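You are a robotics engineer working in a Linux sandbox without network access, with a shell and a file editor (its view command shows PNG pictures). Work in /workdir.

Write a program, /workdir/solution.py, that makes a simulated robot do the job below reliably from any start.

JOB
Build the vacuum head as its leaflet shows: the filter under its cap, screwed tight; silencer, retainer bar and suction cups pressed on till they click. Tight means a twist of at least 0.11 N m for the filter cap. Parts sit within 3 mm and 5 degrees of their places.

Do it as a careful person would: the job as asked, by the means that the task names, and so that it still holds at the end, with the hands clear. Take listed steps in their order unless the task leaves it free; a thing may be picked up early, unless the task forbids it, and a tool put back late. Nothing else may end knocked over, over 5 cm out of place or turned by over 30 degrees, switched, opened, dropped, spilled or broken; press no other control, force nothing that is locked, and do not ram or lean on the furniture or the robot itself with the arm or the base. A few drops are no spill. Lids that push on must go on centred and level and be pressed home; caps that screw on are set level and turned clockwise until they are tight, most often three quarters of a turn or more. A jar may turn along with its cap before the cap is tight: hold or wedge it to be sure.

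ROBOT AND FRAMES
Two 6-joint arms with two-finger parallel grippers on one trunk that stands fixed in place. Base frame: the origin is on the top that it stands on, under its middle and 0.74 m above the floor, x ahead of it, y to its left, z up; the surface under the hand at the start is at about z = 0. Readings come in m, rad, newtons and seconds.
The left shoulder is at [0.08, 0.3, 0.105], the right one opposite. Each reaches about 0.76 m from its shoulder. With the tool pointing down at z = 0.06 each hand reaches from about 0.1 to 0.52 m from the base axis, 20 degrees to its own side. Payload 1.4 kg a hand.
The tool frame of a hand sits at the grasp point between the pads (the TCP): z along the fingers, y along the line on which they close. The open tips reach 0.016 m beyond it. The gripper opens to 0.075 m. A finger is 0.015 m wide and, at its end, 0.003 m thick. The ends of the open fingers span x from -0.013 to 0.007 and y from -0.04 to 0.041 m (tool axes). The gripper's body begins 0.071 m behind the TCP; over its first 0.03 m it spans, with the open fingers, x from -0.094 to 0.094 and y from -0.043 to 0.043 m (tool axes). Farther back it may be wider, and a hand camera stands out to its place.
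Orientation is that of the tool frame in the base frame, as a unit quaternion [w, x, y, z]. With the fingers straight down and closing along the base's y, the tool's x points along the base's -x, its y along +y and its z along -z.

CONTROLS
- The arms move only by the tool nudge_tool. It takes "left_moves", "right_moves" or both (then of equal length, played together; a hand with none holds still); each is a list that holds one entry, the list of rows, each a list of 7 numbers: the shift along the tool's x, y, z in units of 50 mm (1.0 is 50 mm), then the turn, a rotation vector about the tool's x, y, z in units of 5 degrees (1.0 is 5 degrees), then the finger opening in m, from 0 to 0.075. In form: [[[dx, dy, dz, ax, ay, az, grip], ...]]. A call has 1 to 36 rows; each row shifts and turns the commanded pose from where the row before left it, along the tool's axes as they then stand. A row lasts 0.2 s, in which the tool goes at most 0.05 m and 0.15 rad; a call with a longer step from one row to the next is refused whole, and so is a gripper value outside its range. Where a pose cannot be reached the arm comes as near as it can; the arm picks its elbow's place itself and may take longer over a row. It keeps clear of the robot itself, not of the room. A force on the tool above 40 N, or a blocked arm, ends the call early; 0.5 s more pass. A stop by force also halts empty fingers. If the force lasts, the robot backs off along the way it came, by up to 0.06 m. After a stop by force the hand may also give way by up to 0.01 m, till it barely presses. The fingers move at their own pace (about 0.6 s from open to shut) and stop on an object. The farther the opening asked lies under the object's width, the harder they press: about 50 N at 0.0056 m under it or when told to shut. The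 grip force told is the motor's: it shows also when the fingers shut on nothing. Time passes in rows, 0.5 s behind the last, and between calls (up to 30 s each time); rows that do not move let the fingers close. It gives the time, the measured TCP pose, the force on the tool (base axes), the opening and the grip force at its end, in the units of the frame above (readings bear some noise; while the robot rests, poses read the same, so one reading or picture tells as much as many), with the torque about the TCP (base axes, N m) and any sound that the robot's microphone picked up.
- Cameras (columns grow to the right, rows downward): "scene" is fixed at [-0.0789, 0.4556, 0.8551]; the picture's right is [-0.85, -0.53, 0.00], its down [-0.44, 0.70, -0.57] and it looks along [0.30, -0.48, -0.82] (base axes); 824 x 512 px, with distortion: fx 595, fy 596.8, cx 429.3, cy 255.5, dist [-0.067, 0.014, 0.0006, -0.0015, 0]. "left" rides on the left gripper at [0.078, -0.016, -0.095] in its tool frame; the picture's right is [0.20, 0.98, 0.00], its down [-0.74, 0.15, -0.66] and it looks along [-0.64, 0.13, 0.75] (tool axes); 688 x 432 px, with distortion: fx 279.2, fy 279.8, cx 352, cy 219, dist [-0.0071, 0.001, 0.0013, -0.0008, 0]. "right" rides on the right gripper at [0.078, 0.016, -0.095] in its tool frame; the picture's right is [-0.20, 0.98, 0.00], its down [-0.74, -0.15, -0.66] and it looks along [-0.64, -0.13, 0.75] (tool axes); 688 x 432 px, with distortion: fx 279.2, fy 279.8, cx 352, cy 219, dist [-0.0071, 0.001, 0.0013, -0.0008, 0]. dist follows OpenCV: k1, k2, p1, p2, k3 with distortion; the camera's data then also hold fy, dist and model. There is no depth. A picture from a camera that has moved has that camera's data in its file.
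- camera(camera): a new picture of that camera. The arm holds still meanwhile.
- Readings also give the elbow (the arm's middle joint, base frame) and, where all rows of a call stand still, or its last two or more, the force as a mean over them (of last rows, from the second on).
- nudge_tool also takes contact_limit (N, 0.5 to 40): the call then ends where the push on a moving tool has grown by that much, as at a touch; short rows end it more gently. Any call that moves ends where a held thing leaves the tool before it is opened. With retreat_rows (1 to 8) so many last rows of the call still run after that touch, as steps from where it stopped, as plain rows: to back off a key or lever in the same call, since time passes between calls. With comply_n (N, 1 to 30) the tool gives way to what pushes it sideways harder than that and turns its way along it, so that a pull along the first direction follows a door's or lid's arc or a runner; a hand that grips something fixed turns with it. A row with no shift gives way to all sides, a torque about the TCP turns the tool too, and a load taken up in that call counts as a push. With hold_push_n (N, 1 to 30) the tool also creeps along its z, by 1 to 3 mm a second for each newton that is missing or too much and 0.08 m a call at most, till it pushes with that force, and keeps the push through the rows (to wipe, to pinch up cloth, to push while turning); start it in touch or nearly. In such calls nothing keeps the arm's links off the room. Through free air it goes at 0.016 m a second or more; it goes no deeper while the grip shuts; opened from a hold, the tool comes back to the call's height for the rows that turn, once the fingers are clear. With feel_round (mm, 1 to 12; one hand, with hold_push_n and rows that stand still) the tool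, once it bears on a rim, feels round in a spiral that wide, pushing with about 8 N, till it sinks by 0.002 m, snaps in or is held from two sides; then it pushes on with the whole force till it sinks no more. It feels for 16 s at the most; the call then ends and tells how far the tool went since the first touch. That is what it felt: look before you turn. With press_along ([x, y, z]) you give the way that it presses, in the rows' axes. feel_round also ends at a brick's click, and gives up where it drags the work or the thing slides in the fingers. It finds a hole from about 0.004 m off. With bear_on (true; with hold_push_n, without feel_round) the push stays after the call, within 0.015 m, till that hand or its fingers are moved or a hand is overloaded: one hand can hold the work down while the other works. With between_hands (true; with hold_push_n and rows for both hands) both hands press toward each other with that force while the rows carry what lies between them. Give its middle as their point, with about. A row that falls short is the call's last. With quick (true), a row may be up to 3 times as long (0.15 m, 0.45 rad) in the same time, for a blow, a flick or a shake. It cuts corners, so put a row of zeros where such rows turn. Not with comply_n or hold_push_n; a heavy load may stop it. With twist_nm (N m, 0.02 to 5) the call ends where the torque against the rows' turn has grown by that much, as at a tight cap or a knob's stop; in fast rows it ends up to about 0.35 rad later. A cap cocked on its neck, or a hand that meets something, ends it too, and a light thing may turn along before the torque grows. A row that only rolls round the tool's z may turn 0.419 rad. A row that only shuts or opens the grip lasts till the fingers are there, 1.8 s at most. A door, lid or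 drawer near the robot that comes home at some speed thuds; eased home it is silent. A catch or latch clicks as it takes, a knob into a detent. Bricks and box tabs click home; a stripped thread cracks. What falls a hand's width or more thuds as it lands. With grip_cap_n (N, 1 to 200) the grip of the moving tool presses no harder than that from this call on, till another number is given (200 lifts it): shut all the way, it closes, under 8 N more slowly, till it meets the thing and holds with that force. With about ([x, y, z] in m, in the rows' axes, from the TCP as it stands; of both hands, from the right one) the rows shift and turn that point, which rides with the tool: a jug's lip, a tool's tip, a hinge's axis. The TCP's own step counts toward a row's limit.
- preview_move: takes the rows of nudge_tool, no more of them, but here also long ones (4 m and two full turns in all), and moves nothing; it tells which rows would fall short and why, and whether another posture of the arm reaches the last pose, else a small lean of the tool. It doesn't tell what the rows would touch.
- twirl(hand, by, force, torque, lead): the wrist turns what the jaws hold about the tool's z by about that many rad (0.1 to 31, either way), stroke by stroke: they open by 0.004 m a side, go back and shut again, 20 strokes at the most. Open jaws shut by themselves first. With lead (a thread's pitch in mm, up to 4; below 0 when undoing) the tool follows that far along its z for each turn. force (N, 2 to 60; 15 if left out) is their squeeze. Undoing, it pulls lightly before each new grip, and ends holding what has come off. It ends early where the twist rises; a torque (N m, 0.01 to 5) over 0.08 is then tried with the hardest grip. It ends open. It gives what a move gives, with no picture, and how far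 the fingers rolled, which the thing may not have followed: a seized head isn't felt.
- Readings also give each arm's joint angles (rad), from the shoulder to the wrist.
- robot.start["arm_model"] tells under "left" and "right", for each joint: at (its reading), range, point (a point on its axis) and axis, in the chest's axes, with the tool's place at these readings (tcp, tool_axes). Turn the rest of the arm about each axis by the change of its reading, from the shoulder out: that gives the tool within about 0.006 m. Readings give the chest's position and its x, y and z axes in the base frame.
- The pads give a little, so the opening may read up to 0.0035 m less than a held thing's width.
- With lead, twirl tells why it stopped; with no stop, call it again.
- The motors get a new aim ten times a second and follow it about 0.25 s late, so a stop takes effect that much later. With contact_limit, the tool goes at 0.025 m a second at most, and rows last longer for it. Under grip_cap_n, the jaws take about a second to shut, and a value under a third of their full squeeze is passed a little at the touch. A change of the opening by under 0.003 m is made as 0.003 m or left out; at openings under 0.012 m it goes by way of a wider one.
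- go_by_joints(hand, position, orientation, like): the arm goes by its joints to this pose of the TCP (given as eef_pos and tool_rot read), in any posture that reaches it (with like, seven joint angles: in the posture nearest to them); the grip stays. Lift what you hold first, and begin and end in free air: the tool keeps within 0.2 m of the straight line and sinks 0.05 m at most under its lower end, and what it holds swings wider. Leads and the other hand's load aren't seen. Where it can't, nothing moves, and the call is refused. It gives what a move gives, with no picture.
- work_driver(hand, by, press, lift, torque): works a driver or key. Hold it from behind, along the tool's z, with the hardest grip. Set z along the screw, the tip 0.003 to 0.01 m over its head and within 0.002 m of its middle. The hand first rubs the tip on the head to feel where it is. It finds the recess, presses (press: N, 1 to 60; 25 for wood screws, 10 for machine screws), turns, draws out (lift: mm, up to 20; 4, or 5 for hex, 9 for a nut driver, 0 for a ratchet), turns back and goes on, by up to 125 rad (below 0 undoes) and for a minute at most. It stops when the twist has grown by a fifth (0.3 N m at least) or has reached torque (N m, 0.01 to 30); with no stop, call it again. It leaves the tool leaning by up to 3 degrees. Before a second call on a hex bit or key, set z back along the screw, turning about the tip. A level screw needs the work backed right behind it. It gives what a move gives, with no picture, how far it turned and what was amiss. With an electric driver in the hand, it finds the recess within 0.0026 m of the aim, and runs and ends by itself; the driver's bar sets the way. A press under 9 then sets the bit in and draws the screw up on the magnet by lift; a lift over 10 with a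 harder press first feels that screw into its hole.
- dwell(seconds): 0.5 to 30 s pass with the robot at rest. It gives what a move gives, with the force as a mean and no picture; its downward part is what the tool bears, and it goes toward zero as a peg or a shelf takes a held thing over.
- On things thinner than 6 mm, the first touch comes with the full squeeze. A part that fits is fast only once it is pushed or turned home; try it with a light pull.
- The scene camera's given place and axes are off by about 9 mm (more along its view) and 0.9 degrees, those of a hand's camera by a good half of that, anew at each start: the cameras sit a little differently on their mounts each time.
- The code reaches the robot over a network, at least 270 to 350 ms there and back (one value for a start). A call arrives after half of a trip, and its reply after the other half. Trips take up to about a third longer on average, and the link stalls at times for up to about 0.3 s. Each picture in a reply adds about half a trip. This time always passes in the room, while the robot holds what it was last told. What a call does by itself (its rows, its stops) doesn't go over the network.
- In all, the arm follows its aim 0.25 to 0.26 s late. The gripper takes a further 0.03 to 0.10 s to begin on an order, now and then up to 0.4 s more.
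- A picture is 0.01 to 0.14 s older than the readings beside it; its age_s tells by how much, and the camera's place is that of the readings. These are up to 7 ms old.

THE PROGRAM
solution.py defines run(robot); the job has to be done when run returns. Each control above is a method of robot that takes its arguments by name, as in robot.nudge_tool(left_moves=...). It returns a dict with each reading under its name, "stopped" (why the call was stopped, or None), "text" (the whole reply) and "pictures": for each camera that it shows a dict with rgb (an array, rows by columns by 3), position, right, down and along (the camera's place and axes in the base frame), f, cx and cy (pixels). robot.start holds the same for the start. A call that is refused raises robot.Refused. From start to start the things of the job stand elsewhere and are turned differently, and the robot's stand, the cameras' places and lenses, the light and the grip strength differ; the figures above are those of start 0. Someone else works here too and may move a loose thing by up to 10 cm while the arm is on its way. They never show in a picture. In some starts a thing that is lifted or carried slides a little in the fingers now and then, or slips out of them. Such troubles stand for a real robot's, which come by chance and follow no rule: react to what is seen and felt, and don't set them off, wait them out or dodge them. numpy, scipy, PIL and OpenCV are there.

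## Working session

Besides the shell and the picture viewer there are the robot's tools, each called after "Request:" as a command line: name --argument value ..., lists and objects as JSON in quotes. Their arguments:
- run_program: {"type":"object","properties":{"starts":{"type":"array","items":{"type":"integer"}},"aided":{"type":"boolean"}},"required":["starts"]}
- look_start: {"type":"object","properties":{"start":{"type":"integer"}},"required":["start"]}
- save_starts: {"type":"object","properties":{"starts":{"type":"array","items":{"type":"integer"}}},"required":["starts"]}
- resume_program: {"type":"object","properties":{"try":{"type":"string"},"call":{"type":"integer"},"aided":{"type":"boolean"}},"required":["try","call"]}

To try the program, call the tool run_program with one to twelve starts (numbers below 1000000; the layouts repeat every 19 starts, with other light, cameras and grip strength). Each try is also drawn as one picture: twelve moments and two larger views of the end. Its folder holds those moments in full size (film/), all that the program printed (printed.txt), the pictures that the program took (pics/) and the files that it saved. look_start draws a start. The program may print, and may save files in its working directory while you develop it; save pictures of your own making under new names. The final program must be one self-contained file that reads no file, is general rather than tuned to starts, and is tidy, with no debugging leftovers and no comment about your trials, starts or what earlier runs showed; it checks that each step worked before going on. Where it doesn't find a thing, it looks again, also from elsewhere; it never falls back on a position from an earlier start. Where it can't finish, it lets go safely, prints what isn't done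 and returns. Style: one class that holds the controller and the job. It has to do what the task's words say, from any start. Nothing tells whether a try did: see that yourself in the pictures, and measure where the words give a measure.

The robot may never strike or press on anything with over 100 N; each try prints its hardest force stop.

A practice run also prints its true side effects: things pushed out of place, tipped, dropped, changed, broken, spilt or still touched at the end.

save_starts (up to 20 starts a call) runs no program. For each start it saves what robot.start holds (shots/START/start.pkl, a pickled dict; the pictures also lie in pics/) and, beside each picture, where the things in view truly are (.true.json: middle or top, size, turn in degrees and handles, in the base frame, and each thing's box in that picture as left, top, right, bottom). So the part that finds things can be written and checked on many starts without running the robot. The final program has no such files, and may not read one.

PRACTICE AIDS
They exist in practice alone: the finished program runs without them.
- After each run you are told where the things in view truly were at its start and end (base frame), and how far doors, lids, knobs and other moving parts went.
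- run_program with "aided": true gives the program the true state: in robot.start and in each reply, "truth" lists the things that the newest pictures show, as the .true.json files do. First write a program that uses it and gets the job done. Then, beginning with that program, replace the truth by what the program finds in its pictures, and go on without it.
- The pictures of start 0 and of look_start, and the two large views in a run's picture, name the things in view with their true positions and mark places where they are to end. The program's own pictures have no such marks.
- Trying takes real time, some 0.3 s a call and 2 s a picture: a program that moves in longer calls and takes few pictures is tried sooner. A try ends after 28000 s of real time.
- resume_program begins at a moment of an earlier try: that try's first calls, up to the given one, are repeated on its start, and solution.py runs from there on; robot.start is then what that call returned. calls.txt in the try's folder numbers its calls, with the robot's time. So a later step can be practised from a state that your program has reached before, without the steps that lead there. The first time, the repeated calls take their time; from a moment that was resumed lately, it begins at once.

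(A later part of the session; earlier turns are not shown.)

```bash
cd /workdir && cat src/m_ctrl.py
```

```text
# ---------------------------------------------------------------- the controller and the job

SURVEY = [(0.33, 0.27, 0.15, 0, 3), (0.29, 0.40, 0.17, 50, 10), (0.26, 0.20, 0.17, 90, -10), (0.32, 0.0, 0.17, 70, -10),
          (0.26, 0.04, 0.17, 70, -10), (0.26, 0.08, 0.17, -90, 10), (0.32, 0.16, 0.17, -130, -10),
          (0.29, 0.28, 0.17, -130, -10), (0.29, 0.36, 0.14, -50, -10), (0.35, 0.44, 0.17, -90, -10),
          (0.23, 0.44, 0.17, -90, -10)]  # x, y, z, heading, pitch
CIRCLING = [(15, 0, -90, 0.08), (35, 25, -45, 0.09), (55, 0, 0, 0.1), (35, -25, 45, 0.09), (15, 0, 90, 0.08),
            (20, 0, 0, 0.07), (45, 30, 0, 0.1), (45, -30, 0, 0.1)]  # pitch, swing, roll, distance

STAND_OFF = 0.04
PICK_ROOM, RELEASE_ROOM = 0.012, 0.007
HOVER = 0.004
NEAREST_LEAFLETS = np.array([[-0.85, 0.0, 0.53, 0.357]])  # the hands stay short of this till they have seen them
ATTEMPTS = 14


def shortfall(text):
    """By how many metres a reply says that the arm falls short of a row."""
    return max(map(float, re.findall(r"short by ([\d.]+) m", text)), default=0.0)


class VacuumHeadBuilder:
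    """Drives both arms, keeps a model of the bench up to date and builds the vacuum head."""

    def __init__(self, robot):
        self.robot = robot
        self.reading = robot.start
        self.random = np.random.default_rng(0)
        self.command = {hand: self.read_pose(hand) for hand in SIDE}
        self.grip = dict.fromkeys(SIDE, FULL_OPENING)
        self.squeeze = dict.fromkeys(SIDE)
        self.held = dict.fromkeys(SIDE)
        self.mount = dict(MOUNT)
        self.errors = {hand: np.zeros(len(ARM_ERROR_SPREAD)) for hand in SIDE}
        self.snaps = self.setbacks = 0
        self.outdated = False
        self.views, self.sightings, self.body_places = [], [], []
        self.leaflets = NEAREST_LEAFLETS
        self.barred = {hand: [] for hand in SIDE}
        self.boards, self.cloth, self.parts = [], [], []

    # ------------------------------------------------------------ state of the arms

    def read_pose(self, hand):
        pose = shift(*self.reading[hand + "_eef_pos"])
        pose[:3, :3] = Rotation.from_quat(np.roll(self.reading[hand + "_tool_rot"], -1)).as_matrix()
        return pose

    def opening(self, hand):
        return self.reading[hand + "_gripper_width"]

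    def force(self, hand):
        return np.array(self.reading.get(hand + "_mean force", self.reading[hand + "_ft_force"]), float)

    def corrected(self, hand, pose):
        """The true pose of the tool for a pose as the arm reads it."""
        return true_tool(hand, arm_joints(hand, pose)[0], self.errors[hand])

    def as_read(self, hand, pose):
        """The pose that the arm reads when the tool truly has this one."""
        read = pose
        for _ in range(4):
            read = read @ inverse(self.corrected(hand, read)) @ pose
        return read

    def tool(self, hand):
        """Where the tool was last sent."""
        return self.corrected(hand, self.command[hand])

    def felt_tool(self, hand):
        """Where the tool has got to by the readings."""
        return self.corrected(hand, self.read_pose(hand))

    def slack(self, hand, poses):
        """How far the joints stay inside their ranges at true poses; less than nothing near barred poses."""
        near = poses @ inverse(self.corrected(hand, poses)) @ poses
        slack = np.minimum(arm_joints(hand, near)[1], arm_joints(hand, poses)[1] + 0.15)
        for pose in self.barred[hand]:
            slack = np.where(np.linalg.norm((poses - pose) * [1, 1, 1, 25], axis=(-2, -1)) < 0.8, -1.0, slack)
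        return slack

    @property
    def body(self):
        return self.body_places[-1]

    @property
    def in_hand(self):
        return self.held["left"] or self.held["right"]

    # ------------------------------------------------------------ keeping clear

    def part_pose(self, part):
        if part.hand:
            return self.tool(part.hand) @ part.pose
        return self.body @ part.pose if part.mounted else part.pose

    def obstacles(self, without=(), give=0.0):
        """The things on the bench, as solids and balls; cloth may be pushed aside by give."""
        solids = [np.array([[0.0, 0.0, 1.0, 0.0]]), self.leaflets, *[solid + [0, 0, 0, give] for solid in self.cloth]]
        balls = [FIXTURES]
        if self.body_places:
            solids += [placed(self.body, solid) for solid in BODY_SOLIDS]
        for board in self.boards:
            solids += [placed(board.pose, solid) for solid in board.kind.solids]
            balls.append(move_balls(board.pose, board.kind.balls))
        balls += [move_balls(self.part_pose(part), part.kind.balls) for part in self.parts
                  if not part.hand and not any(part is other for other in without)]
        return Record(solids=solids, balls=np.vstack(balls))

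    def clearance(self, hand, poses, opening, bench, load=None, other=None):
        """For a stack of tool poses, the least gap from the hand and its load to the bench and the other arm."""
        shape = hand_shape(hand, round(opening / MM))
        rounded = shape.camera if load is None else np.vstack([shape.camera, load])
        gaps = []
        for chunk in np.array_split(poses, len(poses) // 100 + 1):
            edges, balls = move_balls(chunk, shape.edges), move_balls(chunk, rounded)
            links = link_balls(hand, arm_joints(hand, chunk)[0])
            found = [solid_gap(np.concatenate([edges, balls, links], 1), bench.solids), ball_gap(balls, bench.balls),
                     solid_gap(move_balls(inverse(chunk), bench.balls), shape.solids)]
            if other is not None:
                found += [ball_gap(np.concatenate([balls, links], 1), other) - 0.012,
                          solid_gap(move_balls(inverse(chunk), other), shape.solids) - 0.012]
            gaps.append(np.min(found, 0))
        return np.concatenate(gaps)

    def load_balls(self, hand):
        part = self.held[hand]
        return None if part is None else move_balls(part.pose, part.kind.balls)

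    def other_balls(self, hand, tools=None):
        """Balls round the other arm and its load, where it is or with its tool at each of these poses."""
        other, balls = OTHER[hand], []
        shape, load = hand_shape(other, round(self.opening(other) / MM)), self.load_balls(other)
        carried = np.vstack([shape.edges, shape.camera] + ([] if load is None else [load]))
        for tool in [self.tool(other)] if tools is None else tools:
            balls += [move_balls(tool, carried), link_balls(other, arm_joints(other, tool)[0])]
        return np.vstack(balls)

    def routes(self, hand, goal):
        """Yields free ways to the goal, as stacks of tool poses. A load is kept as low as may be."""
        bench, load, other = self.obstacles(), self.load_balls(hand), self.other_balls(hand)
        ends = np.array([self.tool(hand), goal])
        start, end = arm_joints(hand, ends)[0]
        end_gaps = self.clearance(hand, ends, self.opening(hand), bench, load, other)

        def leg(first, second):
            count = int(np.abs((second - first) * [2.5, 2.5, 2.5, 1.5, 1.2, 1]).max() / 0.06) + 2
            return np.linspace(first, second, count)[1:]

        def free(joints, headroom):
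            poses = arm_frames(hand, joints)[-1]
            if load is not None and poses[:, 2, 3].max() > ends[:, 2, 3].max() + headroom:
                return False
            away = np.abs(joints[:, None] - [start, end]).max(2)
            needed = np.minimum((end_gaps - 0.002 + 0.06 * away).min(1), 0.018)
            gaps = self.clearance(hand, poses, self.opening(hand), bench, load, other)
            return (gaps >= needed).all() and (self.slack(hand, poses) > -0.03).all()

        def raised(joints, amount):
            lifted = joints - amount * np.array([0, 0.25, 0.1, 0, 0, 0]) + self.random.normal(0, 0.12 * amount, 6)
            return np.clip(lifted, JOINT_LOW + 0.1, JOINT_HIGH - 0.1)

        for attempt in range(200 if end_gaps[1] > -0.008 else 0):
            amount, headroom = 0.3 + attempt % 50 / 50 * (1 + attempt / 80), 0.02 + 0.0012 * attempt
            stops = [[], [raised((start + end) / 2, amount)], [raised(start, amount), raised(end, amount)]][
                attempt and 1 + attempt % 2]
            stops = [start, *stops, end]
            joints = np.vstack([leg(a, b) for a, b in zip(stops, stops[1:])])
            if free(joints[1::4] if len(joints) > 8 else joints, headroom) and free(joints, headroom):
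                yield arm_frames(hand, joints)[-1]

    def allowed(self, hand, poses):
        """Asks the robot whether the arm can follow true poses; bars a pose at which it would meet its body."""
        poses = poses[np.linspace(len(poses) - 1, 0, min(len(poses), 36)).astype(int)[::-1]]
        text = self.robot.preview_move(**self.moves(hand, self.as_read(hand, poses), self.grip[hand]))["text"]
        clash = re.search(r"row (\d+): the arm would meet the robot's body", text)
        if clash:
            self.barred[hand].append(poses[int(clash[1]) - 1])
        return "would meet" not in text and shortfall(text) < 0.004

    # ------------------------------------------------------------ moving

    def take_reply(self, reply):
        self.reading = reply
        self.snaps += any(line.startswith("heard") and ("snap" in line or "click" in line)
                          for line in reply["text"].splitlines())
        return reply

    def moves(self, hand, targets, opening):
        """The rows that lead through poses as the arm reads them."""
        poses = np.concatenate([[self.command[hand]], targets])
        steps = to_step(inverse(poses[:-1]) @ poses[1:]) / np.repeat([0.05, 5 * DEG], 3)
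        return {hand + "_moves": [np.c_[steps, np.full(len(steps), opening)].tolist()]}

    def send(self, hand, targets, **options):
        """Moves through poses as the arm reads them, one row each; tells whether it was stopped on the way."""
        for first in range(0, len(targets), 36):
            chunk = targets[first:first + 36]
            reply = self.take_reply(self.robot.nudge_tool(**self.moves(hand, chunk, self.grip[hand]), **options))
            stopped = bool(reply["stopped"]) or shortfall(reply["text"]) > 0.004
            self.command[hand] = self.read_pose(hand) if stopped else chunk[-1]
            if stopped:
                return True
        return False

    def follow(self, hand, poses, stride=0.04, rest=1, ending=(), **options):
        """Moves along true poses in rows of at most stride metres, then rests for some rows."""
        targets, last = [], self.command[hand]
        fine = []
        for target in self.as_read(hand, np.asarray(poses)):
            fine += list(between(fine[-1] if fine else last, target, 1 + int(4 * row_size(
                fine[-1] if fine else last, target, stride))))
        for here, following in zip(fine, fine[1:]):
            if row_size(last, following, stride) > 1:
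                targets.append(here)
                last = here
        targets += [fine[-1], *ending]
        return self.send(hand, np.array(targets + targets[-1:] * rest), **options)

    def slide(self, hand, goal, stride=0.012, **options):
        """Moves straight to a true pose."""
        return self.follow(hand, between(self.tool(hand), goal, 4), stride, **options)

    def travel(self, hand, goal, onward=()):
        """Moves to a true pose round whatever is in the way, if the arm can then go onward; tells whether it did."""
        ways = (way for way in islice(self.routes(hand, goal), 3) if self.allowed(hand, np.array([*way, *onward])))
        way = next(ways, None)
        if way is None or self.follow(hand, way, ending=self.swing_in(hand, goal)):
            return False
        self.command[hand] = between(self.command[hand], self.read_pose(hand), 2)[0]  # keeps step with the robot's aim
        return True

    def swing_in(self, hand, goal):
        """The rows that end a move with the first joint turning one way, which takes up its play."""
        pivot = shift(SHOULDER[0], SHOULDER[1] * SIDE[hand])
        return list(pivot @ turn("z", np.array([-0.012, -0.012, -0.006, 0])) @ inverse(pivot) @ self.as_read(hand, goal))

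    def set_grip(self, hand, opening, squeeze=None):
        options = {} if squeeze in (None, self.squeeze[hand]) else {"grip_cap_n": squeeze}
        self.squeeze[hand] = squeeze or self.squeeze[hand]
        self.grip[hand] = min(opening, FULL_OPENING)
        self.send(hand, np.array([self.command[hand]] * 2), **options)

    # ------------------------------------------------------------ looking and calibrating

    def photograph(self, hand):
        view = make_view(self.robot.camera(camera=hand)["pictures"][hand])
        view.hand, view.opening = hand, self.opening(hand)
        view.joints = arm_joints(hand, view.pose @ inverse(MOUNT[hand]))[0]
        view.other = self.command[OTHER[hand]], self.opening(OTHER[hand])
        view.fix = np.eye(4)
        self.locate(view)
        return view

    def locate(self, view):
        """Brings a view's camera pose and the hands that block it in line with the calibration."""
        view.tool = true_tool(view.hand, view.joints, self.errors[view.hand]) @ view.fix
        view.pose = view.tool @ self.mount[view.hand]
        other = OTHER[view.hand]
        other_tool = self.corrected(other, view.other[0])
        view.hands = [placed(view.tool, solid) - [0, 0, 0, 0.001]
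                      for solid in hand_shape(view.hand, round(view.opening / MM)).solids[:5]]
        view.hands += [placed(other_tool, solid) - [0, 0, 0, 0.002]
                       for solid in hand_shape(other, round(view.other[1] / MM)).solids]
        view.blockers = view.hands

    def screens(self, without=None):
        """The things on the bench that may hide something, apart from the body and one part."""
        return ([placed(self.part_pose(part), solid) for part in self.parts if part is not without
                 for solid in part.kind.solids]
                + [placed(board.pose, solid) + [0, 0, 0, 0.002] for board in self.boards for solid in board.kind.solids]
                + [solid + [0, 0, 0, 0.002] for solid in self.cloth])

    def part_view(self, view, part=None):
        """The view with all that may hide a part among its blockers."""
        body = [placed(self.body, solid) + [0, 0, 0, 0.0005] for solid in BODY_SOLIDS[1:]]
        return changed(view, blockers=view.hands + self.screens(part) + body)

    def body_view(self, view):
        """The view with all that may hide the body among its blockers."""
        return changed(view, blockers=view.hands + self.screens())

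    def fit_mount(self, hand, views):
        """Finds how the camera sits on the hand from the outline of the fingers."""
        fixed = [changed(view, pose=MOUNT[hand], blockers=[]) for view in views]
        outline, guess = finger_outline(views[0].opening), np.eye(4)
        starts = [guess] + [slide_onto_edges(view, outline, guess, 30) for view in fixed[:3]]
        fits = [fit_outline(fixed, outline, guess, [0.006] * 3 + [0.005] * 3, (16, 10, 6, 4, 3, 2, 2), start)
                for start in starts]
        self.mount[hand] = inverse(max(fits, key=lambda fit: fit.quality).pose) @ MOUNT[hand]

    def track_body(self, view):
        """Fits the body in a view, starting from where it is thought to be."""
        view = self.body_view(view)
        settled = sum(sighting.hand == view.hand for sighting in self.sightings) >= 4
        if settled:
            fit = fit_outline([view], body_outline, self.body, [0.004] * 3 + [0.015] * 3, (4, 3, 2, 2))
            if fit.quality > 0.65:
                return fit
        start = slide_onto_edges(view, body_outline, self.body, 12 if settled else 36)
        return fit_outline([view], body_outline, self.body, [0.012] * 3 + [0.05] * 3, (9, 6, 4, 3, 2, 2), start)

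    def search_body(self, view):
        """Seeks the body anywhere in a view."""
        fits = [fit_outline([view], body_outline, shift(z=z) @ guess, [0.012] * 3 + [0.06] * 3, (12, 9, 6, 4, 3, 2))
                for guess in body_guesses(view) for z in (0, -0.012, 0.012)]
        return max(fits, key=lambda fit: fit.quality * (fit.count > 150), default=NO_FIT)

    def note_sighting(self, view, fit):
        """Keeps a good fit of the body as a measurement for the calibration."""
        if fit.quality < 0.65 or fit.count < 90:
            return False
        relative = inverse(view.pose) @ fit.pose
        lever = inverse(fit.pose) @ view.tool[:, 3]
        carry = np.eye(6)
        carry[:3, 3:] = -np.cross(lever[:3], np.eye(3))
        covariance = (np.linalg.inv(fit.information + np.eye(6))
                      + carry @ np.diag(np.repeat([0.0004, 0.002], 3) ** 2) @ carry.T)
        self.sightings.append(Record(hand=view.hand, joints=view.joints, relative=relative,
                                     place=len(self.body_places) - 1,
                                     whiten=np.linalg.cholesky(np.linalg.inv(covariance)).T))
        return True

    def calibrate(self):
        """Solves for the errors of both arms and the place of the body from all sightings."""
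        size = len(ARM_ERROR_SPREAD)
        groups = [(k, hand, [s for s in self.sightings if s.hand == hand]) for k, hand in enumerate(SIDE)]
        groups = [(k, hand, np.array([s.joints for s in seen]), inverse(np.array([s.relative for s in seen])),
                   np.array([s.whiten for s in seen]), [s.place for s in seen]) for k, hand, seen in groups if seen]

        def bodies(x):
            east, north, yaw = x[2 * size:].reshape(-1, 3).T * 0.01
            return np.array(self.body_places) @ shift(east, north) @ turn("z", yaw)

        def misfits(x):
            found = []
            for k, hand, joints, measured, whiten, places in groups:
                cameras = true_tool(hand, joints, x[k * size:(k + 1) * size] * ARM_ERROR_SPREAD) @ self.mount[hand]
                found.append(np.einsum("nij,nj->ni", whiten, to_step(measured @ inverse(cameras) @ bodies(x)[places])))
            return np.vstack(found)

        x = np.r_[np.concatenate([self.errors[hand] / ARM_ERROR_SPREAD for hand in SIDE]),
                  np.zeros(3 * len(self.body_places))]
        prior = np.r_[np.ones(2 * size), np.full(3 * len(self.body_places), 1e-4)]
        for _ in range(2):
            misfit = misfits(x)
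            slopes = np.stack([(misfits(x + 1e-4 * step) - misfit) / 1e-4 for step in np.eye(len(x))], -1)
            weights = np.ones(len(misfit))
            for _ in range(4):
                weighted = slopes * weights[:, None, None]
                step = -np.linalg.solve(np.einsum("nij,nik->jk", weighted, slopes) + np.diag(prior),
                                        np.einsum("nij,ni->j", weighted, misfit) + prior * x)
                weights = 1 / (1 + ((misfit + slopes @ step) ** 2).sum(1) / 25)
            x = x + step
        self.body_places = list(bodies(x))
        for k, hand in enumerate(SIDE):
            self.errors[hand] = x[k * size:(k + 1) * size] * ARM_ERROR_SPREAD
        for view in self.views:
            self.locate(view)
```

```bash
cd /workdir && cat src/n_survey.py src/o_map.py src/p_plan.py src/q_align.py
```

```text
    def look_from(self, hand, pose):
        """Takes a picture from a pose and keeps it; None if there is no way there."""
        if not self.travel(hand, pose):
            return None
        self.views.append(self.photograph(hand))
        return self.views[-1]

    def park(self, hand):
        pose = hand_pose((0.22, 0.42 * SIDE[hand], 0.17), 0.4 * SIDE[hand], 10 * DEG)
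        return row_size(self.tool(hand), pose, 0.02) < 1 or self.travel(hand, pose)

    def sight_body(self, view):
        """Uses a view for the calibration if the body shows well in it."""
        return self.note_sighting(view, self.track_body(view))

    def find_body(self, views):
        """Finds the body in the views, near its last place or else anywhere, and calibrates with them."""
        for find in (self.track_body, self.search_body)[not self.body_places:]:
            fit = max(map(find, views), key=lambda fit: fit.quality * min(fit.count, 300))
            if fit.quality > 0.65 and fit.count > 150:
                break
        else:
            require(False, "the body is nowhere to be seen")
        self.body_places.append(level(fit.pose, 0.0))
        for _ in range(3):
            views = [view for view in views if not self.sight_body(view)]
            if self.sightings:
                self.calibrate()

    def circle_body(self, hand):
        """Looks at the body with many postures of the arm, which shows the errors of its joints."""
        centre = self.body[:3, 3] + TOP * UP
        bearing = np.arctan2(centre[1] - SHOULDER[1] * SIDE[hand], centre[0] - SHOULDER[0])
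        for pitch, swing, roll, distance in CIRCLING:
            aim = hand_pose(centre, bearing + swing * DEG, pitch * DEG) @ turn("z", roll * DEG)
            poses = np.array([aim @ shift(x, y, -distance - back) for back in (0, 0.02, -0.02)
                              for x, y in ((0.03, 0), (0.06, 0), (0.03, 0.04), (0.03, -0.04), (0.0, 0))])
            gaps = self.clearance(hand, poses, FULL_OPENING, self.obstacles(), other=self.other_balls(hand))
            poses = poses[(self.slack(hand, poses) > 0.03) & (gaps > 0.025) & (poses[:, 2, 3] > 0.11)]
            view = self.look_from(hand, poses[0]) if len(poses) else None
            if view is not None and self.sight_body(view):
                self.calibrate()

    def survey(self):
        """Looks over the whole bench with both hands, calibrates them and finds what is on it."""
        first = not self.body_places
        stray = [0.015, 0.015, 0.005, 12, 4] * self.random.uniform(-1, 1, (len(SURVEY), 5)) * bool(self.views)
        self.views = []
        for hand, side in SIDE.items():
            if self.views or not first:
                self.park(OTHER[hand])
            if not self.held[hand]:
                self.set_grip(hand, FULL_OPENING)
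            views = [self.look_from(hand, hand_pose((x, y * side, z), heading * side * DEG, pitch * DEG))
                     for x, y, z, heading, pitch in SURVEY + stray]
            require(any(views), "the way is blocked")
            if first:
                self.fit_mount(hand, [view for view in views if view])
        for view in self.views:
            self.locate(view)
        self.find_body(self.views)
        for hand in ("right", "left")[:2 * first]:
            self.park(OTHER[hand])
            self.circle_body(hand)
        self.map_bench(self.views)
        self.outdated = False

    def map_bench(self, views):
        """Finds the leaflets, the shirts, the boards and all loose parts in the views."""
        self.parts = [part for part in self.parts if part.hand or part.mounted]
        self.boards, self.cloth = [], []
        views = [shades for hand in SIDE
                 for shades in with_shades([self.part_view(view) for view in views if view.hand == hand])]
        votes = vote(views)
        self.leaflets = find_leaflets(votes)
        self.cloth = find_cloth(votes, self.leaflets)
        solids = [self.leaflets, *self.cloth, *[placed(self.body, solid) for solid in BODY_SOLIDS]]
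        self.boards = find_boards(votes, views, solids)
        solids += [placed(board.pose, solid) for board in self.boards for solid in (*board.kind.solids, LABEL)]
        self.seek_parts(views, solids, [self.leaflets] + [solid - [0, 0, 0, 0.003] for solid in self.cloth], 0.0)
        for height in (0.02, TOP):
            if len(self.parts) < len(STEPS):
                self.seek_parts(views, solids, [self.leaflets], height)

    def seek_parts(self, views, solids, masks, height):
        """Adds the missing parts that rest at about that height outside the solids and show beside the masks."""
        drop = shift(z=-height)

        def lowered(screens):
            return [changed(view, pose=drop @ view.pose,
                            blockers=[placed(drop, solid) for solid in self.part_view(view).blockers + screens])
                    for view in views]

        votes = vote(lowered(masks))
        for kind in (BAR, CAP, CUP, STEM, SILENCER, FILTER):
            missing = sum(step.kind is kind for step in STEPS) - sum(part.kind is kind for part in self.parts)
            if missing:
                known = [placed(self.part_pose(part), solid) for part in self.parts for solid in part.kind.solids]
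                share = carved(votes[kind.name], [placed(drop, solid) for solid in solids + known], 0.001)
                self.parts += [Record(kind=kind, pose=inverse(drop) @ pose, hand=None, mounted=False, step=None)
                               for pose in find_parts(kind, share, lowered([]), missing)]

    def loose_parts(self, kind):
        """The parts of a kind that lie about; looks over the bench anew if things have changed or none is known."""
        def known():
            return [part for part in self.parts if part.kind is kind and not part.mounted and not part.hand]

        if self.outdated or not known():
            self.survey()
        require(known(), "it is nowhere to be seen")
        return known()

    def forget(self, part):
        self.parts = [other for other in self.parts if other is not part]
        self.outdated = True

    # ------------------------------------------------------------ choosing grasps

    def grasp_scores(self, hand, part, pose, rise, room, grasps=None, give=0.0):
        """Rates the tool at each (turn, grasp) of a part with this pose, which is also raised by rise.

        Gives the tool poses and their scores, which are minus infinity where the hand does not reach or
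        does not fit with its fingers open by room.
        """
        grasps = grasps or part.kind.grasps
        tools = pose @ part.kind.turns[:, None] @ grasps.poses
        stations = np.array([tools, tools @ shift(z=-STAND_OFF), shift(z=rise) @ tools])
        slack, gaps = np.full(tools.shape[:2], -1.0), np.full(tools.shape[:2], -1.0)
        likely = (np.abs(tools[..., 2, 1]) < 0.2) & (tools[..., 2, 2] < -0.2)
        likely[likely] = arm_joints(hand, stations[:, likely])[1].min(0) > -0.12
        if likely.any():
            slack[likely] = self.slack(hand, stations[:, likely]).min(0)
        bench = self.obstacles([part], give)
        for width in np.unique(grasps.widths):
            chosen = (slack > 0.015) & (grasps.widths == width)
            for station in stations[:2]:
                if chosen.any():
                    found = self.clearance(hand, station[chosen], width + room, bench)
                    gaps[chosen] = np.where(gaps[chosen] < 0, found, np.minimum(gaps[chosen], found))
                    chosen &= gaps > 0.001
        scores = (np.minimum(gaps, 0.006) / 0.004 + np.minimum(slack, 0.15) / 0.15 + grasps.overlaps / 0.01
                  + 1.5 * -tools[..., 2, 2] - 3 * np.abs(tools[..., 2, 1]))
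        return tools, np.where(gaps > 0.001, scores, -np.inf)

    def seating_scores(self, hand, part, step, grasps=None):
        return self.grasp_scores(hand, part, self.body @ step.seat, step.entry + 3 * HOVER, RELEASE_ROOM, grasps)

    def present_grasp(self, part):
        return Record(poses=inverse(part.pose)[None], overlaps=np.zeros(1),
                      widths=np.array([max(self.opening(part.hand), part.width)]))

    def pairings(self, kind, giver, grasps, giving, taking):
        """Tries random pairs of grasps for a handover, given the scores of the giver's and the taker's grasps.

        Gives the indices of the giver's and the taker's grasp, the taker's pose on the part and the pair's score.
        """
        if not (np.isfinite(giving).any() and np.isfinite(taking).any()):
            return np.zeros(0, int), np.zeros(0, int), np.zeros((0, 4, 4)), np.zeros(0)
        first, second = (self.random.choice(np.flatnonzero(np.isfinite(scores)), 4000) for scores in (giving, taking))
        poses = kind.turns[self.random.integers(len(kind.turns), size=4000)] @ kind.grasps.poses[second]
        relative = inverse(grasps.poses)[first] @ poses
        widths = np.rint(np.c_[grasps.widths[first], kind.grasps.widths[second] + PICK_ROOM] / MM).astype(int)
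        scores = np.full(len(poses), -np.inf)
        for pair in np.unique(widths, axis=0):
            chosen = np.flatnonzero((widths == pair).all(1) & (relative[:, 2, 2] < 0.4))
            shapes = hand_shape(giver, pair[0]), hand_shape(OTHER[giver], pair[1])
            for chunk in np.array_split(chosen, len(chosen) // 200 + 1):
                fingers, bodies = hand_gaps(*shapes, relative[chunk])
                scores[chunk] = np.where((fingers > 0.003) & (bodies > 0.015), taking[second[chunk]]
                                         + np.minimum(fingers, 0.008) / 0.004 + np.minimum(bodies, 0.04) / 0.04, -np.inf)
        order = np.argsort(-scores)[:np.isfinite(scores).sum()]
        return first[order], second[order], poses[order], scores[order]

    def grasp_worths(self, part, step, favoured=None):
        """Yields, for no, one and two handovers, how well each grasp of each hand leads to the seat.

        The search for handovers dwells on the grasps whose favoured scores are finite.
        """
        grasps = part.kind.grasps
        worth = {hand: self.seating_scores(hand, part, step)[1].max(0) for hand in SIDE}
        yield worth
        for _ in range(2):
            passed = {hand: worth[hand].copy() for hand in SIDE}
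            for hand in SIDE:
                for giving in (grasps.widths, favoured[hand] if favoured else grasps.widths):
                    first, _, _, scores = self.pairings(part.kind, hand, grasps, giving, worth[OTHER[hand]])
                    np.maximum.at(passed[hand], first, scores - 5)
            worth = passed
            yield worth

    def choose_pick(self, parts, step=None):
        """The best (part, hand, tool pose on the part, width) to begin the step with, or just to lift; or None."""
        for room, give in ((PICK_ROOM, 0.0), (PICK_ROOM, 0.005), (RELEASE_ROOM, 0.009), (RELEASE_ROOM, 0.02)):
            picks = [(part, hand, self.grasp_scores(hand, part, part.pose, 0.03, room, give=give)[1])
                     for part, hand in product(parts, SIDE)]
            feasible = {hand: np.max([pick[2] for pick in picks if pick[1] == hand], (0, 1)) for hand in SIDE}
            if np.isfinite(list(feasible.values())).any():
                break
        else:
            return None
        for _, _, scores in picks:
            scores += self.setbacks * (self.random.uniform(0, 0.3, scores.shape) + self.random.uniform(0, 0.5))
        for worth in chain(self.grasp_worths(parts[0], step, feasible) if step else [], [dict.fromkeys(SIDE, 0.0)]):
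            part, hand, scores = max(picks, key=lambda pick: (pick[2] + worth[pick[1]]).max())
            if np.isfinite((scores + worth[hand]).max()):
                k, grasp = np.unravel_index((scores + worth[hand]).argmax(), scores.shape)
                grasps = part.kind.grasps
                return part, hand, part.kind.turns[k] @ grasps.poses[grasp], grasps.widths[grasp], room

    def handover_choices(self, part, step):
        """Yields ways to hand a part over: the giver's pose, the taker's pose on the part and the width there."""
        giver, taker, count = part.hand, OTHER[part.hand], 6000
        places = shift(*self.random.uniform([0.18, -0.12, 0.11], [0.36, 0.12, 0.22], (count, 3)).T)
        places[:, :3, :3] = Rotation.random(count, self.random).as_matrix()
        bench = self.obstacles()
        places = places[self.slack(giver, places) > 0.1]
        places = places[self.clearance(giver, places, self.opening(giver), bench, self.load_balls(giver)) > 0.025]
        for worth in self.grasp_worths(part, step):
            _, grasps, poses, _ = self.pairings(part.kind, giver, self.present_grasp(part), np.zeros(1), worth[taker])
            for grasp, pose in zip(grasps[:40], poses):
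                width = part.kind.grasps.widths[grasp]
                tools = np.array([places @ part.pose @ pose @ shift(z=-back) for back in (0, STAND_OFF)])
                slack = self.slack(taker, tools).min(0)
                for k in np.argsort(-np.minimum(slack, 0.3) + places[:, 2, 3])[:4]:
                    links = [link_balls(hand, arm_joints(hand, tool)[0])
                             for hand, tool in ((giver, places[k]), (taker, tools[0, k]))]
                    if (slack[k] > 0.1 and ball_gap(*links) > 0.03
                            and self.clearance(taker, tools[:, k], width + PICK_ROOM, bench).min() > 0.02):
                        yield places[k], pose, width
                        break
    # ------------------------------------------------------------ lining up

    def anchored_view(self, hand):
        """A new picture whose camera pose is taken from the body; notices if the body has been moved."""
        view = self.photograph(hand)
        fit = fit_outline([self.body_view(view)], body_outline, self.body, [0.0015] * 3 + [0.005] * 3, (5, 3, 2, 2))
        view.anchored = fit.quality > 0.6 and fit.count > 30
        if view.anchored:
            view.fix = inverse(view.tool) @ self.body @ inverse(fit.pose) @ view.tool
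            self.locate(view)
        elif fit.count > 60 and fit.quality < 0.5:
            fit = self.track_body(view)
            if fit.quality < 0.65:
                fit = self.search_body(self.body_view(view))
            require(fit.quality > 0.4, "the body is no longer there")
            if fit.quality > 0.65 and row_size(self.body, level(fit.pose, 0.0), 0.003) > 1:
                self.body_places.append(level(fit.pose, 0.0))
                require(False, "the body has been moved")
        return view

    def watch(self, hand, part, keep_off):
        """Takes a hand to where its camera sees the other hand's part from the side, clear of the other's poses."""
        point, other = self.part_pose(part)[:3, 3], OTHER[hand]
        sights = [self.mount[hand][:3, 3] + distance * unit(np.array(way)) for distance in (0.13, 0.17, 0.22, 0.28)
                  for way in ((-0.3, 0.13 * SIDE[hand], 1), (-0.6, 0.13 * SIDE[hand], 1))]
        poses = np.array([hand_pose(point, heading * DEG, pitch * DEG) @ shift(*-sight)
                          for heading, pitch, sight in product(range(0, 360, 15), (-10, 5, 20, 35, 50), sights)])
        poses = poses[self.slack(hand, poses) > 0.04]
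        if len(poses):
            poses = poses[self.clearance(hand, poses, self.opening(hand), self.obstacles(),
                                         other=self.other_balls(hand, keep_off)) > 0.018]
        hands = [placed(self.tool(other), solid) for solid in hand_shape(other, round(self.opening(other) / MM)).solids]
        solids = self.part_view(Record(hands=hands), part).blockers
        spots = point + corners([-0.005, 0.005], [-0.005, 0.005], [0, 0.006])
        scores = [np.abs(unit(eye - point) @ self.tool(other)[:3, 1]) - 5 * np.linalg.norm(eye - point)
                  - 2 * hidden(spots, eye, solids).mean() for eye in (poses @ self.mount[hand])[:, :3, 3]]
        return any(self.travel(hand, poses[k]) for k in np.argsort(scores)[::-1][:4])

    def fit_held(self, part, views, wobble):
        """Finds how a part lies in the fingers; the first view is that of the hand that holds it."""
        tool, shaded = views[0].tool, [self.part_view(view, part) for view in views]
        spread = [0.003, 0.0006, 0.003, 0.01, 0.06, 0.01]
        fit = fit_part(shaded, part.kind, tool @ part.pose, tool, spread, wobble)
        if fit.quality < 0.7:
            slips = [tool @ shift(x, 0, z) @ turn("y", angle * DEG) @ part.pose
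                     for x, z, angle in product((-0.005, 0, 0.005), (-0.004, 0, 0.006), (-20, 0, 20))]
            fits = [fit_part(shaded, part.kind, pose, tool, spread, wobble, (8, 5, 3, 2)) for pose in slips]
            rival = max(fits, key=lambda other: other.quality * other.count)
            if rival.quality * rival.count > 1.15 * fit.quality * fit.count:
                fit = fit_part(shaded, part.kind, rival.pose, tool, spread, wobble)
        if fit.quality > 0.4:
            part.pose = inverse(tool) @ fit.pose
        return fit.quality > 0.4

    def line_up(self, part, goal, depth, hands):
        """Brings a held part to a pose, depth above its seat, till the hands' pictures show it there; gives its pose."""
        hand, spots = part.hand, part.kind.balls[:, :3]
        for moves in range(6):
            views = [self.anchored_view(looker) for looker in hands]
            self.check_hold(hand)
            require(self.fit_held(part, views, 0.0002), "it does not show in the fingers")
            now = views[0].tool @ part.pose
            wanted = shift(*goal[:3, 3] - now[:3, 3]) @ righted(now, UP)
            if not part.kind.round:
                wanted = min(goal @ part.kind.turns, key=lambda pose: -pose[:3, 0] @ now[:3, 0])
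            miss = apply(wanted, spots) - apply(now, spots)
            allowed = 0.0004 + 0.0001 * moves + 0.02 * spots[:, 2]
            if moves == 5 or (np.linalg.norm(miss[:, :2], axis=1) < allowed).all() and abs(miss[:, 2].mean()) < 0.003:
                return now
            tool = wanted @ inverse(now) @ self.tool(hand)
            tools = np.array([tool, shift(z=-depth) @ tool])
            gaps = self.clearance(hand, tools, self.opening(hand), self.obstacles(), other=self.other_balls(hand))
            require(gaps.min() > -0.001 and self.slack(hand, tools).min() > -0.02
                    and angle_between(now[:3, 2], UP) < 12 * DEG, "it has shifted in the fingers")
            self.follow(hand, [shift(z=0.005) @ tool], 0.01, rest=0, ending=self.swing_in(hand, shift(z=0.005) @ tool)
                        + list(self.as_read(hand, shift(z=np.array([0.0025, 0, 0])) @ tool)))
```

```bash
cd /workdir && cat src/r_carry.py src/s_job.py
```

```text
    # ------------------------------------------------------------ picking and carrying

    def go(self, hand, goal, onward=()):
        """Travels to a pose, with the other hand out of the way if need be, and checks the load."""
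        other = OTHER[hand]
        arrived = self.travel(hand, goal, onward)
        if not arrived and not self.reading["stopped"] and not self.held[other] and self.park(other):
            arrived = self.travel(hand, goal, onward)
        self.check_hold(hand)
        require(arrived, "the way is blocked")

    def check_hold(self, hand):
        part = self.held[hand]
        if part and self.reading["stopped"]:
            self.set_grip(hand, 0.0)
        if part and self.opening(hand) < 0.004:
            self.held[hand] = None
            self.forget(part)
            require(False, "it slipped out of the fingers")

    def close_on(self, hand, part, grasp, width):
        """Shuts the fingers and takes the part over if they stop on it."""
        self.set_grip(hand, 0.0, part.kind.squeeze)
        if not 0.45 * width < self.opening(hand) < width + 0.006:
            return False
        part.hand, part.pose, part.width = hand, inverse(grasp), width
        self.held[hand] = part
        return True

    def back_off(self, hand, opening):
        """Opens the fingers and draws them back along their length."""
        self.set_grip(hand, opening)
        self.held[hand] = None
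        self.slide(hand, self.tool(hand) @ shift(z=-STAND_OFF), rest=0)

    def pick(self, part, hand, grasp, width, room):
        self.park(OTHER[hand])
        self.set_grip(hand, width + room)
        self.go(hand, part.pose @ grasp @ shift(z=-STAND_OFF), [part.pose @ grasp])
        fit = fit_part([self.part_view(self.photograph(hand), part)], part.kind, part.pose, np.eye(4),
                       [0.003, 0.003, 0.001, 0.02, 0.02, 0.05], 0.0001)
        if fit.quality < 0.4:
            self.forget(part)
            require(False, "it is no longer there")
        part.pose = fit.pose
        self.slide(hand, part.pose @ grasp @ shift(z=-0.02), 0.02, rest=0)
        blocked = self.slide(hand, part.pose @ grasp, 0.006, contact_limit=8)
        if blocked or not self.close_on(hand, part, grasp, width):
            self.back_off(hand, width + room)
            self.forget(part)
            require(False, "the fingers did not get hold of it")
        self.slide(hand, shift(z=0.03) @ self.tool(hand), 0.01)
        self.check_hold(hand)

    def hand_over(self, part, step):
        giver, taker = part.hand, OTHER[part.hand]
        self.park(taker)
        for _, (place, grasp, width) in zip(range(4), self.handover_choices(part, step)):
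            self.go(giver, place)
            self.set_grip(taker, width + PICK_ROOM)
            tool = self.part_pose(part) @ grasp
            if self.travel(taker, tool @ shift(z=-STAND_OFF), [tool]):
                break
        else:
            require(False, "there is no way to hand it over")
        views, expected = [self.photograph(giver), self.photograph(taker)], self.part_pose(part)
        self.check_hold(giver)
        require(self.fit_held(part, views, 0.0007), "it does not show in the fingers")
        pose = views[0].tool @ part.pose
        fit = fit_part([self.part_view(views[1], part)], part.kind, pose, pose, [0.0012] * 3 + [0.01] * 3, 0.0001)
        pose = fit.pose if fit.quality > 0.4 else pose
        require(np.linalg.norm((pose @ grasp - expected @ grasp)[:3, 3]) < 0.006, "it has slid in the fingers")
        self.slide(taker, pose @ grasp @ shift(z=-0.02), 0.02, rest=0)
        blocked = self.slide(taker, pose @ grasp, 0.006, contact_limit=6)
        if blocked or not self.close_on(taker, part, grasp, width):
            self.back_off(taker, width + PICK_ROOM)
            require(False, "the other hand did not get hold of it")
        self.back_off(giver, self.opening(giver) + PICK_ROOM)
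        self.check_hold(taker)

    def set_down(self, part):
        """Lowers a held part onto a free spot of the table, in as steady an attitude as it can, and lets go."""
        hand, bench, count = part.hand, self.obstacles(), 3000
        self.park(OTHER[hand])
        spots = np.c_[self.random.uniform([0.18, -0.4], [0.4, 0.4], (count, 2)), np.full(count, 0.004)]
        points = np.c_[spots, np.zeros(count)][:, None]
        room = np.minimum(solid_gap(points, bench.solids[1:]), ball_gap(points, bench.balls)) - part.kind.radius
        tools = (shift(*spots.T) @ turn("z", self.random.uniform(-np.pi, np.pi, count))
                 @ turn("y", np.pi + self.random.uniform(-0.5, 0.5, count)))
        load = move_balls(tools, self.load_balls(hand))
        lowest = np.minimum((load[..., 2] - load[..., 3]).min(1), tools[:, 2, 3] - FINGERTIP - 0.003)
        tools = shift(z=-lowest) @ tools
        upright = np.abs((tools @ part.pose)[:, 2, 2])
        scores = (np.minimum(room, 0.05) / 0.03 - np.minimum(np.arccos(upright), np.arcsin(upright) + 0.1)
                  - 2 * np.linalg.norm(spots[:, :2] - [0.3, self.tool(hand)[1, 3]], axis=1))
        scores[self.slack(hand, np.array([tools, shift(z=0.05) @ tools])).min(0) < 0.03] = -np.inf
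        for k in np.argsort(-scores)[:40]:
            if (np.isfinite(scores[k]) and self.clearance(hand, tools[[k]], part.width + PICK_ROOM, bench)[0] > 0.002
                    and self.travel(hand, shift(z=0.05) @ tools[k], tools[[k]])):
                self.slide(hand, tools[k], 0.006, contact_limit=4)
                self.back_off(hand, self.opening(hand) + PICK_ROOM)
                return self.forget(part)
            self.check_hold(hand)
        require(False, "there is nowhere to put it down")

    def make_room(self, part):
        """Takes a loose neighbour that is in the way of a part to a free spot."""
        neighbours = [other for other in self.parts if other is not part and not other.mounted
                      and np.linalg.norm(other.pose[:3, 3] - part.pose[:3, 3]) < 0.12]
        for other in sorted(neighbours, key=lambda other: np.linalg.norm(other.pose[:3, 3] - part.pose[:3, 3])):
            choice = self.choose_pick([other])
            if choice:
                self.pick(*choice)
                return self.set_down(other)
        self.outdated = True
        require(False, "no hand can get at it")

    def fetch(self, step):
        """Gets a part for the step into a hand that can seat it; gives the part and the tool's pose at the seat."""
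        for _ in range(6):
            part = self.in_hand
            if part and part.kind is step.kind:
                tools, scores = self.seating_scores(part.hand, part, step, self.present_grasp(part))
                if np.isfinite(scores.max()):
                    return part, tools[scores.argmax(), 0]
                self.hand_over(part, step)
            elif part:
                self.set_down(part)
            else:
                parts = self.loose_parts(step.kind)
                choice = self.choose_pick(parts, step)
                if choice:
                    self.pick(*choice)
                else:
                    self.make_room(parts[0])
        require(False, "no hand can bring it to its place")

    # ------------------------------------------------------------ seating

    def insert(self, part, step, tool):
        """Lowers a held part onto its mate till it rests there."""
        hand, watcher = part.hand, OTHER[part.hand]
        self.park(watcher)
        above, depth = shift(z=step.entry + 3 * HOVER) @ tool, step.entry + HOVER
        self.go(hand, above, [tool])
        self.set_grip(watcher, FULL_OPENING)
        hands = [hand] + [watcher] * self.watch(watcher, part, [above, tool, tool @ shift(z=-STAND_OFF)])
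        for attempt in range(5):
            aside = 0.0006 * attempt * np.array([np.cos(2.4 * attempt), np.sin(2.4 * attempt)])
            pose = self.line_up(part, shift(*aside, depth) @ self.body @ step.seat, depth, hands)
            start = self.tool(hand)
            if self.lower(hand, pose[2, 3] - step.seat[2, 3] - step.rest) or step.entry - step.rest < HOVER:
                return
            self.slide(hand, start, 0.005)
        require(False, "it does not go into its place")

    def lower(self, hand, depth):
        """Lowers the hand in short stages; tells whether it got down without being held up."""
        start, felt, unloaded = self.tool(hand), self.felt_tool(hand)[2, 3], self.force(hand)[2]
        for stage in np.linspace(0, depth, int(depth / 0.005) + 2)[1:]:
            self.slide(hand, shift(z=-stage) @ start, 0.002, rest=2)
            left = depth - (felt - self.felt_tool(hand)[2, 3])
            if left > 0.003 and (left - depth + stage > 0.003 or self.force(hand)[2] > unloaded + 6):
                return False
        return True

    def push(self, part):
        """Pushes a held part straight down, harder and harder, till it snaps home; tells whether it did."""
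        hand, snaps = part.hand, self.snaps
        self.set_grip(hand, 0.0, part.kind.press_squeeze)
        start = self.command[hand]
        joints = arm_joints(hand, start)[0]
        nudged = arm_frames(hand, joints + 1e-5 * np.eye(6))[-1]
        lever = (nudged @ part.pose - start @ part.pose)[:, 2, 3] / 1e-5
        for force in range(6, 50, 4):
            target = arm_frames(hand, joints - force * lever / JOINT_STIFFNESS)[-1]
            if arm_joints(hand, target)[1] < -0.03:
                break
            stopped = self.send(hand, np.array([*between(self.command[hand], target, 2), target, target]))
            if stopped or self.snaps > snaps or self.force(hand)[2] > 30:
                break
        self.send(hand, between(self.command[hand], start, 8))
        return self.snaps > snaps

    def regrip(self, part):
        """Takes a fresh hold, from above, of a part that rests on its mate."""
        pose, grasps = self.part_pose(part), part.kind.grasps
        choices = [(hand, *self.grasp_scores(hand, part, pose, 0.0, RELEASE_ROOM)) for hand in SIDE]
        choices = [(hand, tools, scores - 3 * tools[..., 2, 2] + self.random.uniform(0, 0.3, scores.shape))
                   for hand, tools, scores in choices]
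        hand, tools, scores = max(choices, key=lambda choice: choice[2].max())
        require(np.isfinite(scores.max()), "no hand can take hold of it")
        best = np.unravel_index(scores.argmax(), scores.shape)
        tool, width = tools[best], grasps.widths[best[1]]
        self.park(OTHER[hand])
        self.set_grip(hand, width + RELEASE_ROOM)
        self.go(hand, tool @ shift(z=-STAND_OFF), [tool])
        error = shift(*(self.tool(hand) - self.anchored_view(hand).tool)[:3, 3])
        blocked = self.slide(hand, error @ tool, 0.006, contact_limit=6)
        if blocked or not self.close_on(hand, part, inverse(pose) @ tool, width):
            self.back_off(hand, width + RELEASE_ROOM)
            require(False, "the fingers did not get hold of it")

    def let_go(self, part, step):
        """Leaves a held part on its seat."""
        self.back_off(part.hand, max(self.opening(part.hand), part.width) + RELEASE_ROOM)
        part.hand, part.mounted, part.step = None, True, step
        part.pose = shift(z=0.0 if part.fast else step.rest) @ step.seat

    def screw_on(self, cap):
        """Turns the cap clockwise, stroke by stroke, till it resists; tells whether it did."""
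        collar, width = self.body @ shift(*COLLAR, 0.098), 2 * CAP.radius + PICK_ROOM
        strokes = []
        for hand, tilt in product(SIDE, range(-30, 31, 10)):
            tools = (collar @ turn("z", np.arange(720, 0, -5) * DEG) @ hand_pose((0, 0, 0), 0.0, tilt * DEG)
                     @ shift(0.001, 0, -0.003))
            stations = np.array([tools, tools @ shift(z=-STAND_OFF)])
            free = self.slack(hand, stations).min(0) > 0.02
            if free.any():
                free[free] = self.clearance(hand, tools[free], width, self.obstacles([cap])) > 0.006
            runs = np.flatnonzero(np.diff(np.r_[0, free, 0])).reshape(-1, 2)
            strokes += [(min(end - first, 36) - abs(tilt) / 5, hand, tools[first:end][:42]) for first, end in runs]
        require(strokes, "no hand can turn it")
        _, hand, stroke = max(strokes, key=lambda choice: choice[0])
        self.park(OTHER[hand])
        self.set_grip(hand, width)
        self.go(hand, stroke[0] @ shift(z=-STAND_OFF), stroke[::3])
        stroke = shift(*(self.tool(hand) - self.anchored_view(hand).tool)[:3, 3]) @ stroke
        self.slide(hand, stroke[0], 0.006)
        turned, resisted = 0.0, 0
        while resisted < 2 and turned < 5:
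            self.set_grip(hand, 0.0, CAP.squeeze)
            if not CAP.radius < self.opening(hand) < 2 * CAP.radius + 0.004:
                break
            stopped = self.follow(hand, stroke, 0.016, twist_nm=0.17)
            reached = np.linalg.norm(stroke - self.tool(hand), axis=(1, 2)).argmin()
            resisted = resisted + 1 if stopped else 0
            turned += reached / 72
            self.set_grip(hand, width)
            stroke = shift(z=-0.001 * reached / 72) @ stroke
            self.follow(hand, stroke[reached::-1], 0.022)
        self.back_off(hand, width)
        return resisted >= 2

    def seat_offset(self, part, step):
        """How far above its seat pictures show a part that stands straight there; None if they don't."""
        seat = self.body @ step.seat
        hands = sorted(SIDE, key=lambda hand: np.linalg.norm(self.tool(hand)[:3, 3] - seat[:3, 3]))
        views = [self.part_view(self.anchored_view(hand), part) for hand in hands
                 if np.linalg.norm(self.tool(hand)[:3, 3] - seat[:3, 3]) < 0.25]
        fits = [fit_part(views, part.kind, shift(z=rise) @ seat, seat, [0.0007, 0.0007, 0.003, 0.02, 0.02, 0.01], 0.0002,
                         (5, 4, 3, 2, 2)) for rise in np.arange(0, step.entry, 0.005)]
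        fit = max(fits, key=lambda fit: fit.quality)
        if fit.quality < 0.45 or angle_between(fit.pose[:3, 2], UP) > 6 * DEG:
            return None
        return fit.pose[2, 3] - seat[2, 3]

    def check_seat(self, part, step):
        """Gives how far above its seat a part stands, and gives the part up for lost if it is not there."""
        offset = self.seat_offset(part, step)
        if offset is None or offset > step.rest + 0.005:
            self.forget(part)
            require(False, "it is not in its place")
        return offset

    # ------------------------------------------------------------ the job

    def mount_part(self, step):
        """Does what is still to do of a step."""
        part = next((part for part in self.parts if part.step is step), None)
        if not part:
            part, tool = self.fetch(step)
            snaps = self.snaps
            self.insert(part, step, tool)
            part.fast = step.snaps and (self.snaps > snaps or self.push(part))
            self.let_go(part, step)
        self.check_seat(part, step)
        if step.snaps and not part.fast:
            self.regrip(part)
            part.fast = self.push(part)
            self.let_go(part, step)
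            self.check_seat(part, step)
            require(part.fast, "it has not clicked home")
        if step.kind is CAP:
            require(self.screw_on(part), "it is not tight")
            require(self.check_seat(part, step) < 0.003, "it has not screwed down")
        part.pose = step.seat

    def carry_out(self, step):
        """Tries a step again and again; tells whether it got done."""
        fumbles = 0
        for self.setbacks in range(ATTEMPTS):
            try:
                if fumbles >= 3:
                    self.set_down(self.in_hand)
                self.mount_part(step)
                return True
            except (RuntimeError, self.robot.Refused) as setback:
                print(f"{step.kind.name}: {setback}")
                fumbles = fumbles + 1 if self.in_hand else 0
        return False

    def build(self):
        """Builds the vacuum head, clears the hands and tells what is left undone."""
        for hand in SIDE:
            self.slide(hand, hand_pose((0.34, 0.3 * SIDE[hand], 0.15), 0.0, 5 * DEG), 0.03)
        undone = list(dropwhile(self.carry_out, STEPS))
        with suppress(RuntimeError, self.robot.Refused):
            if self.in_hand:
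                self.set_down(self.in_hand)
        for hand in SIDE:
            self.park(hand)
        print("Not done: " + ", ".join(step.kind.name for step in undone) if undone else "The vacuum head is built.")


def run(robot):
    VacuumHeadBuilder(robot).build()
```

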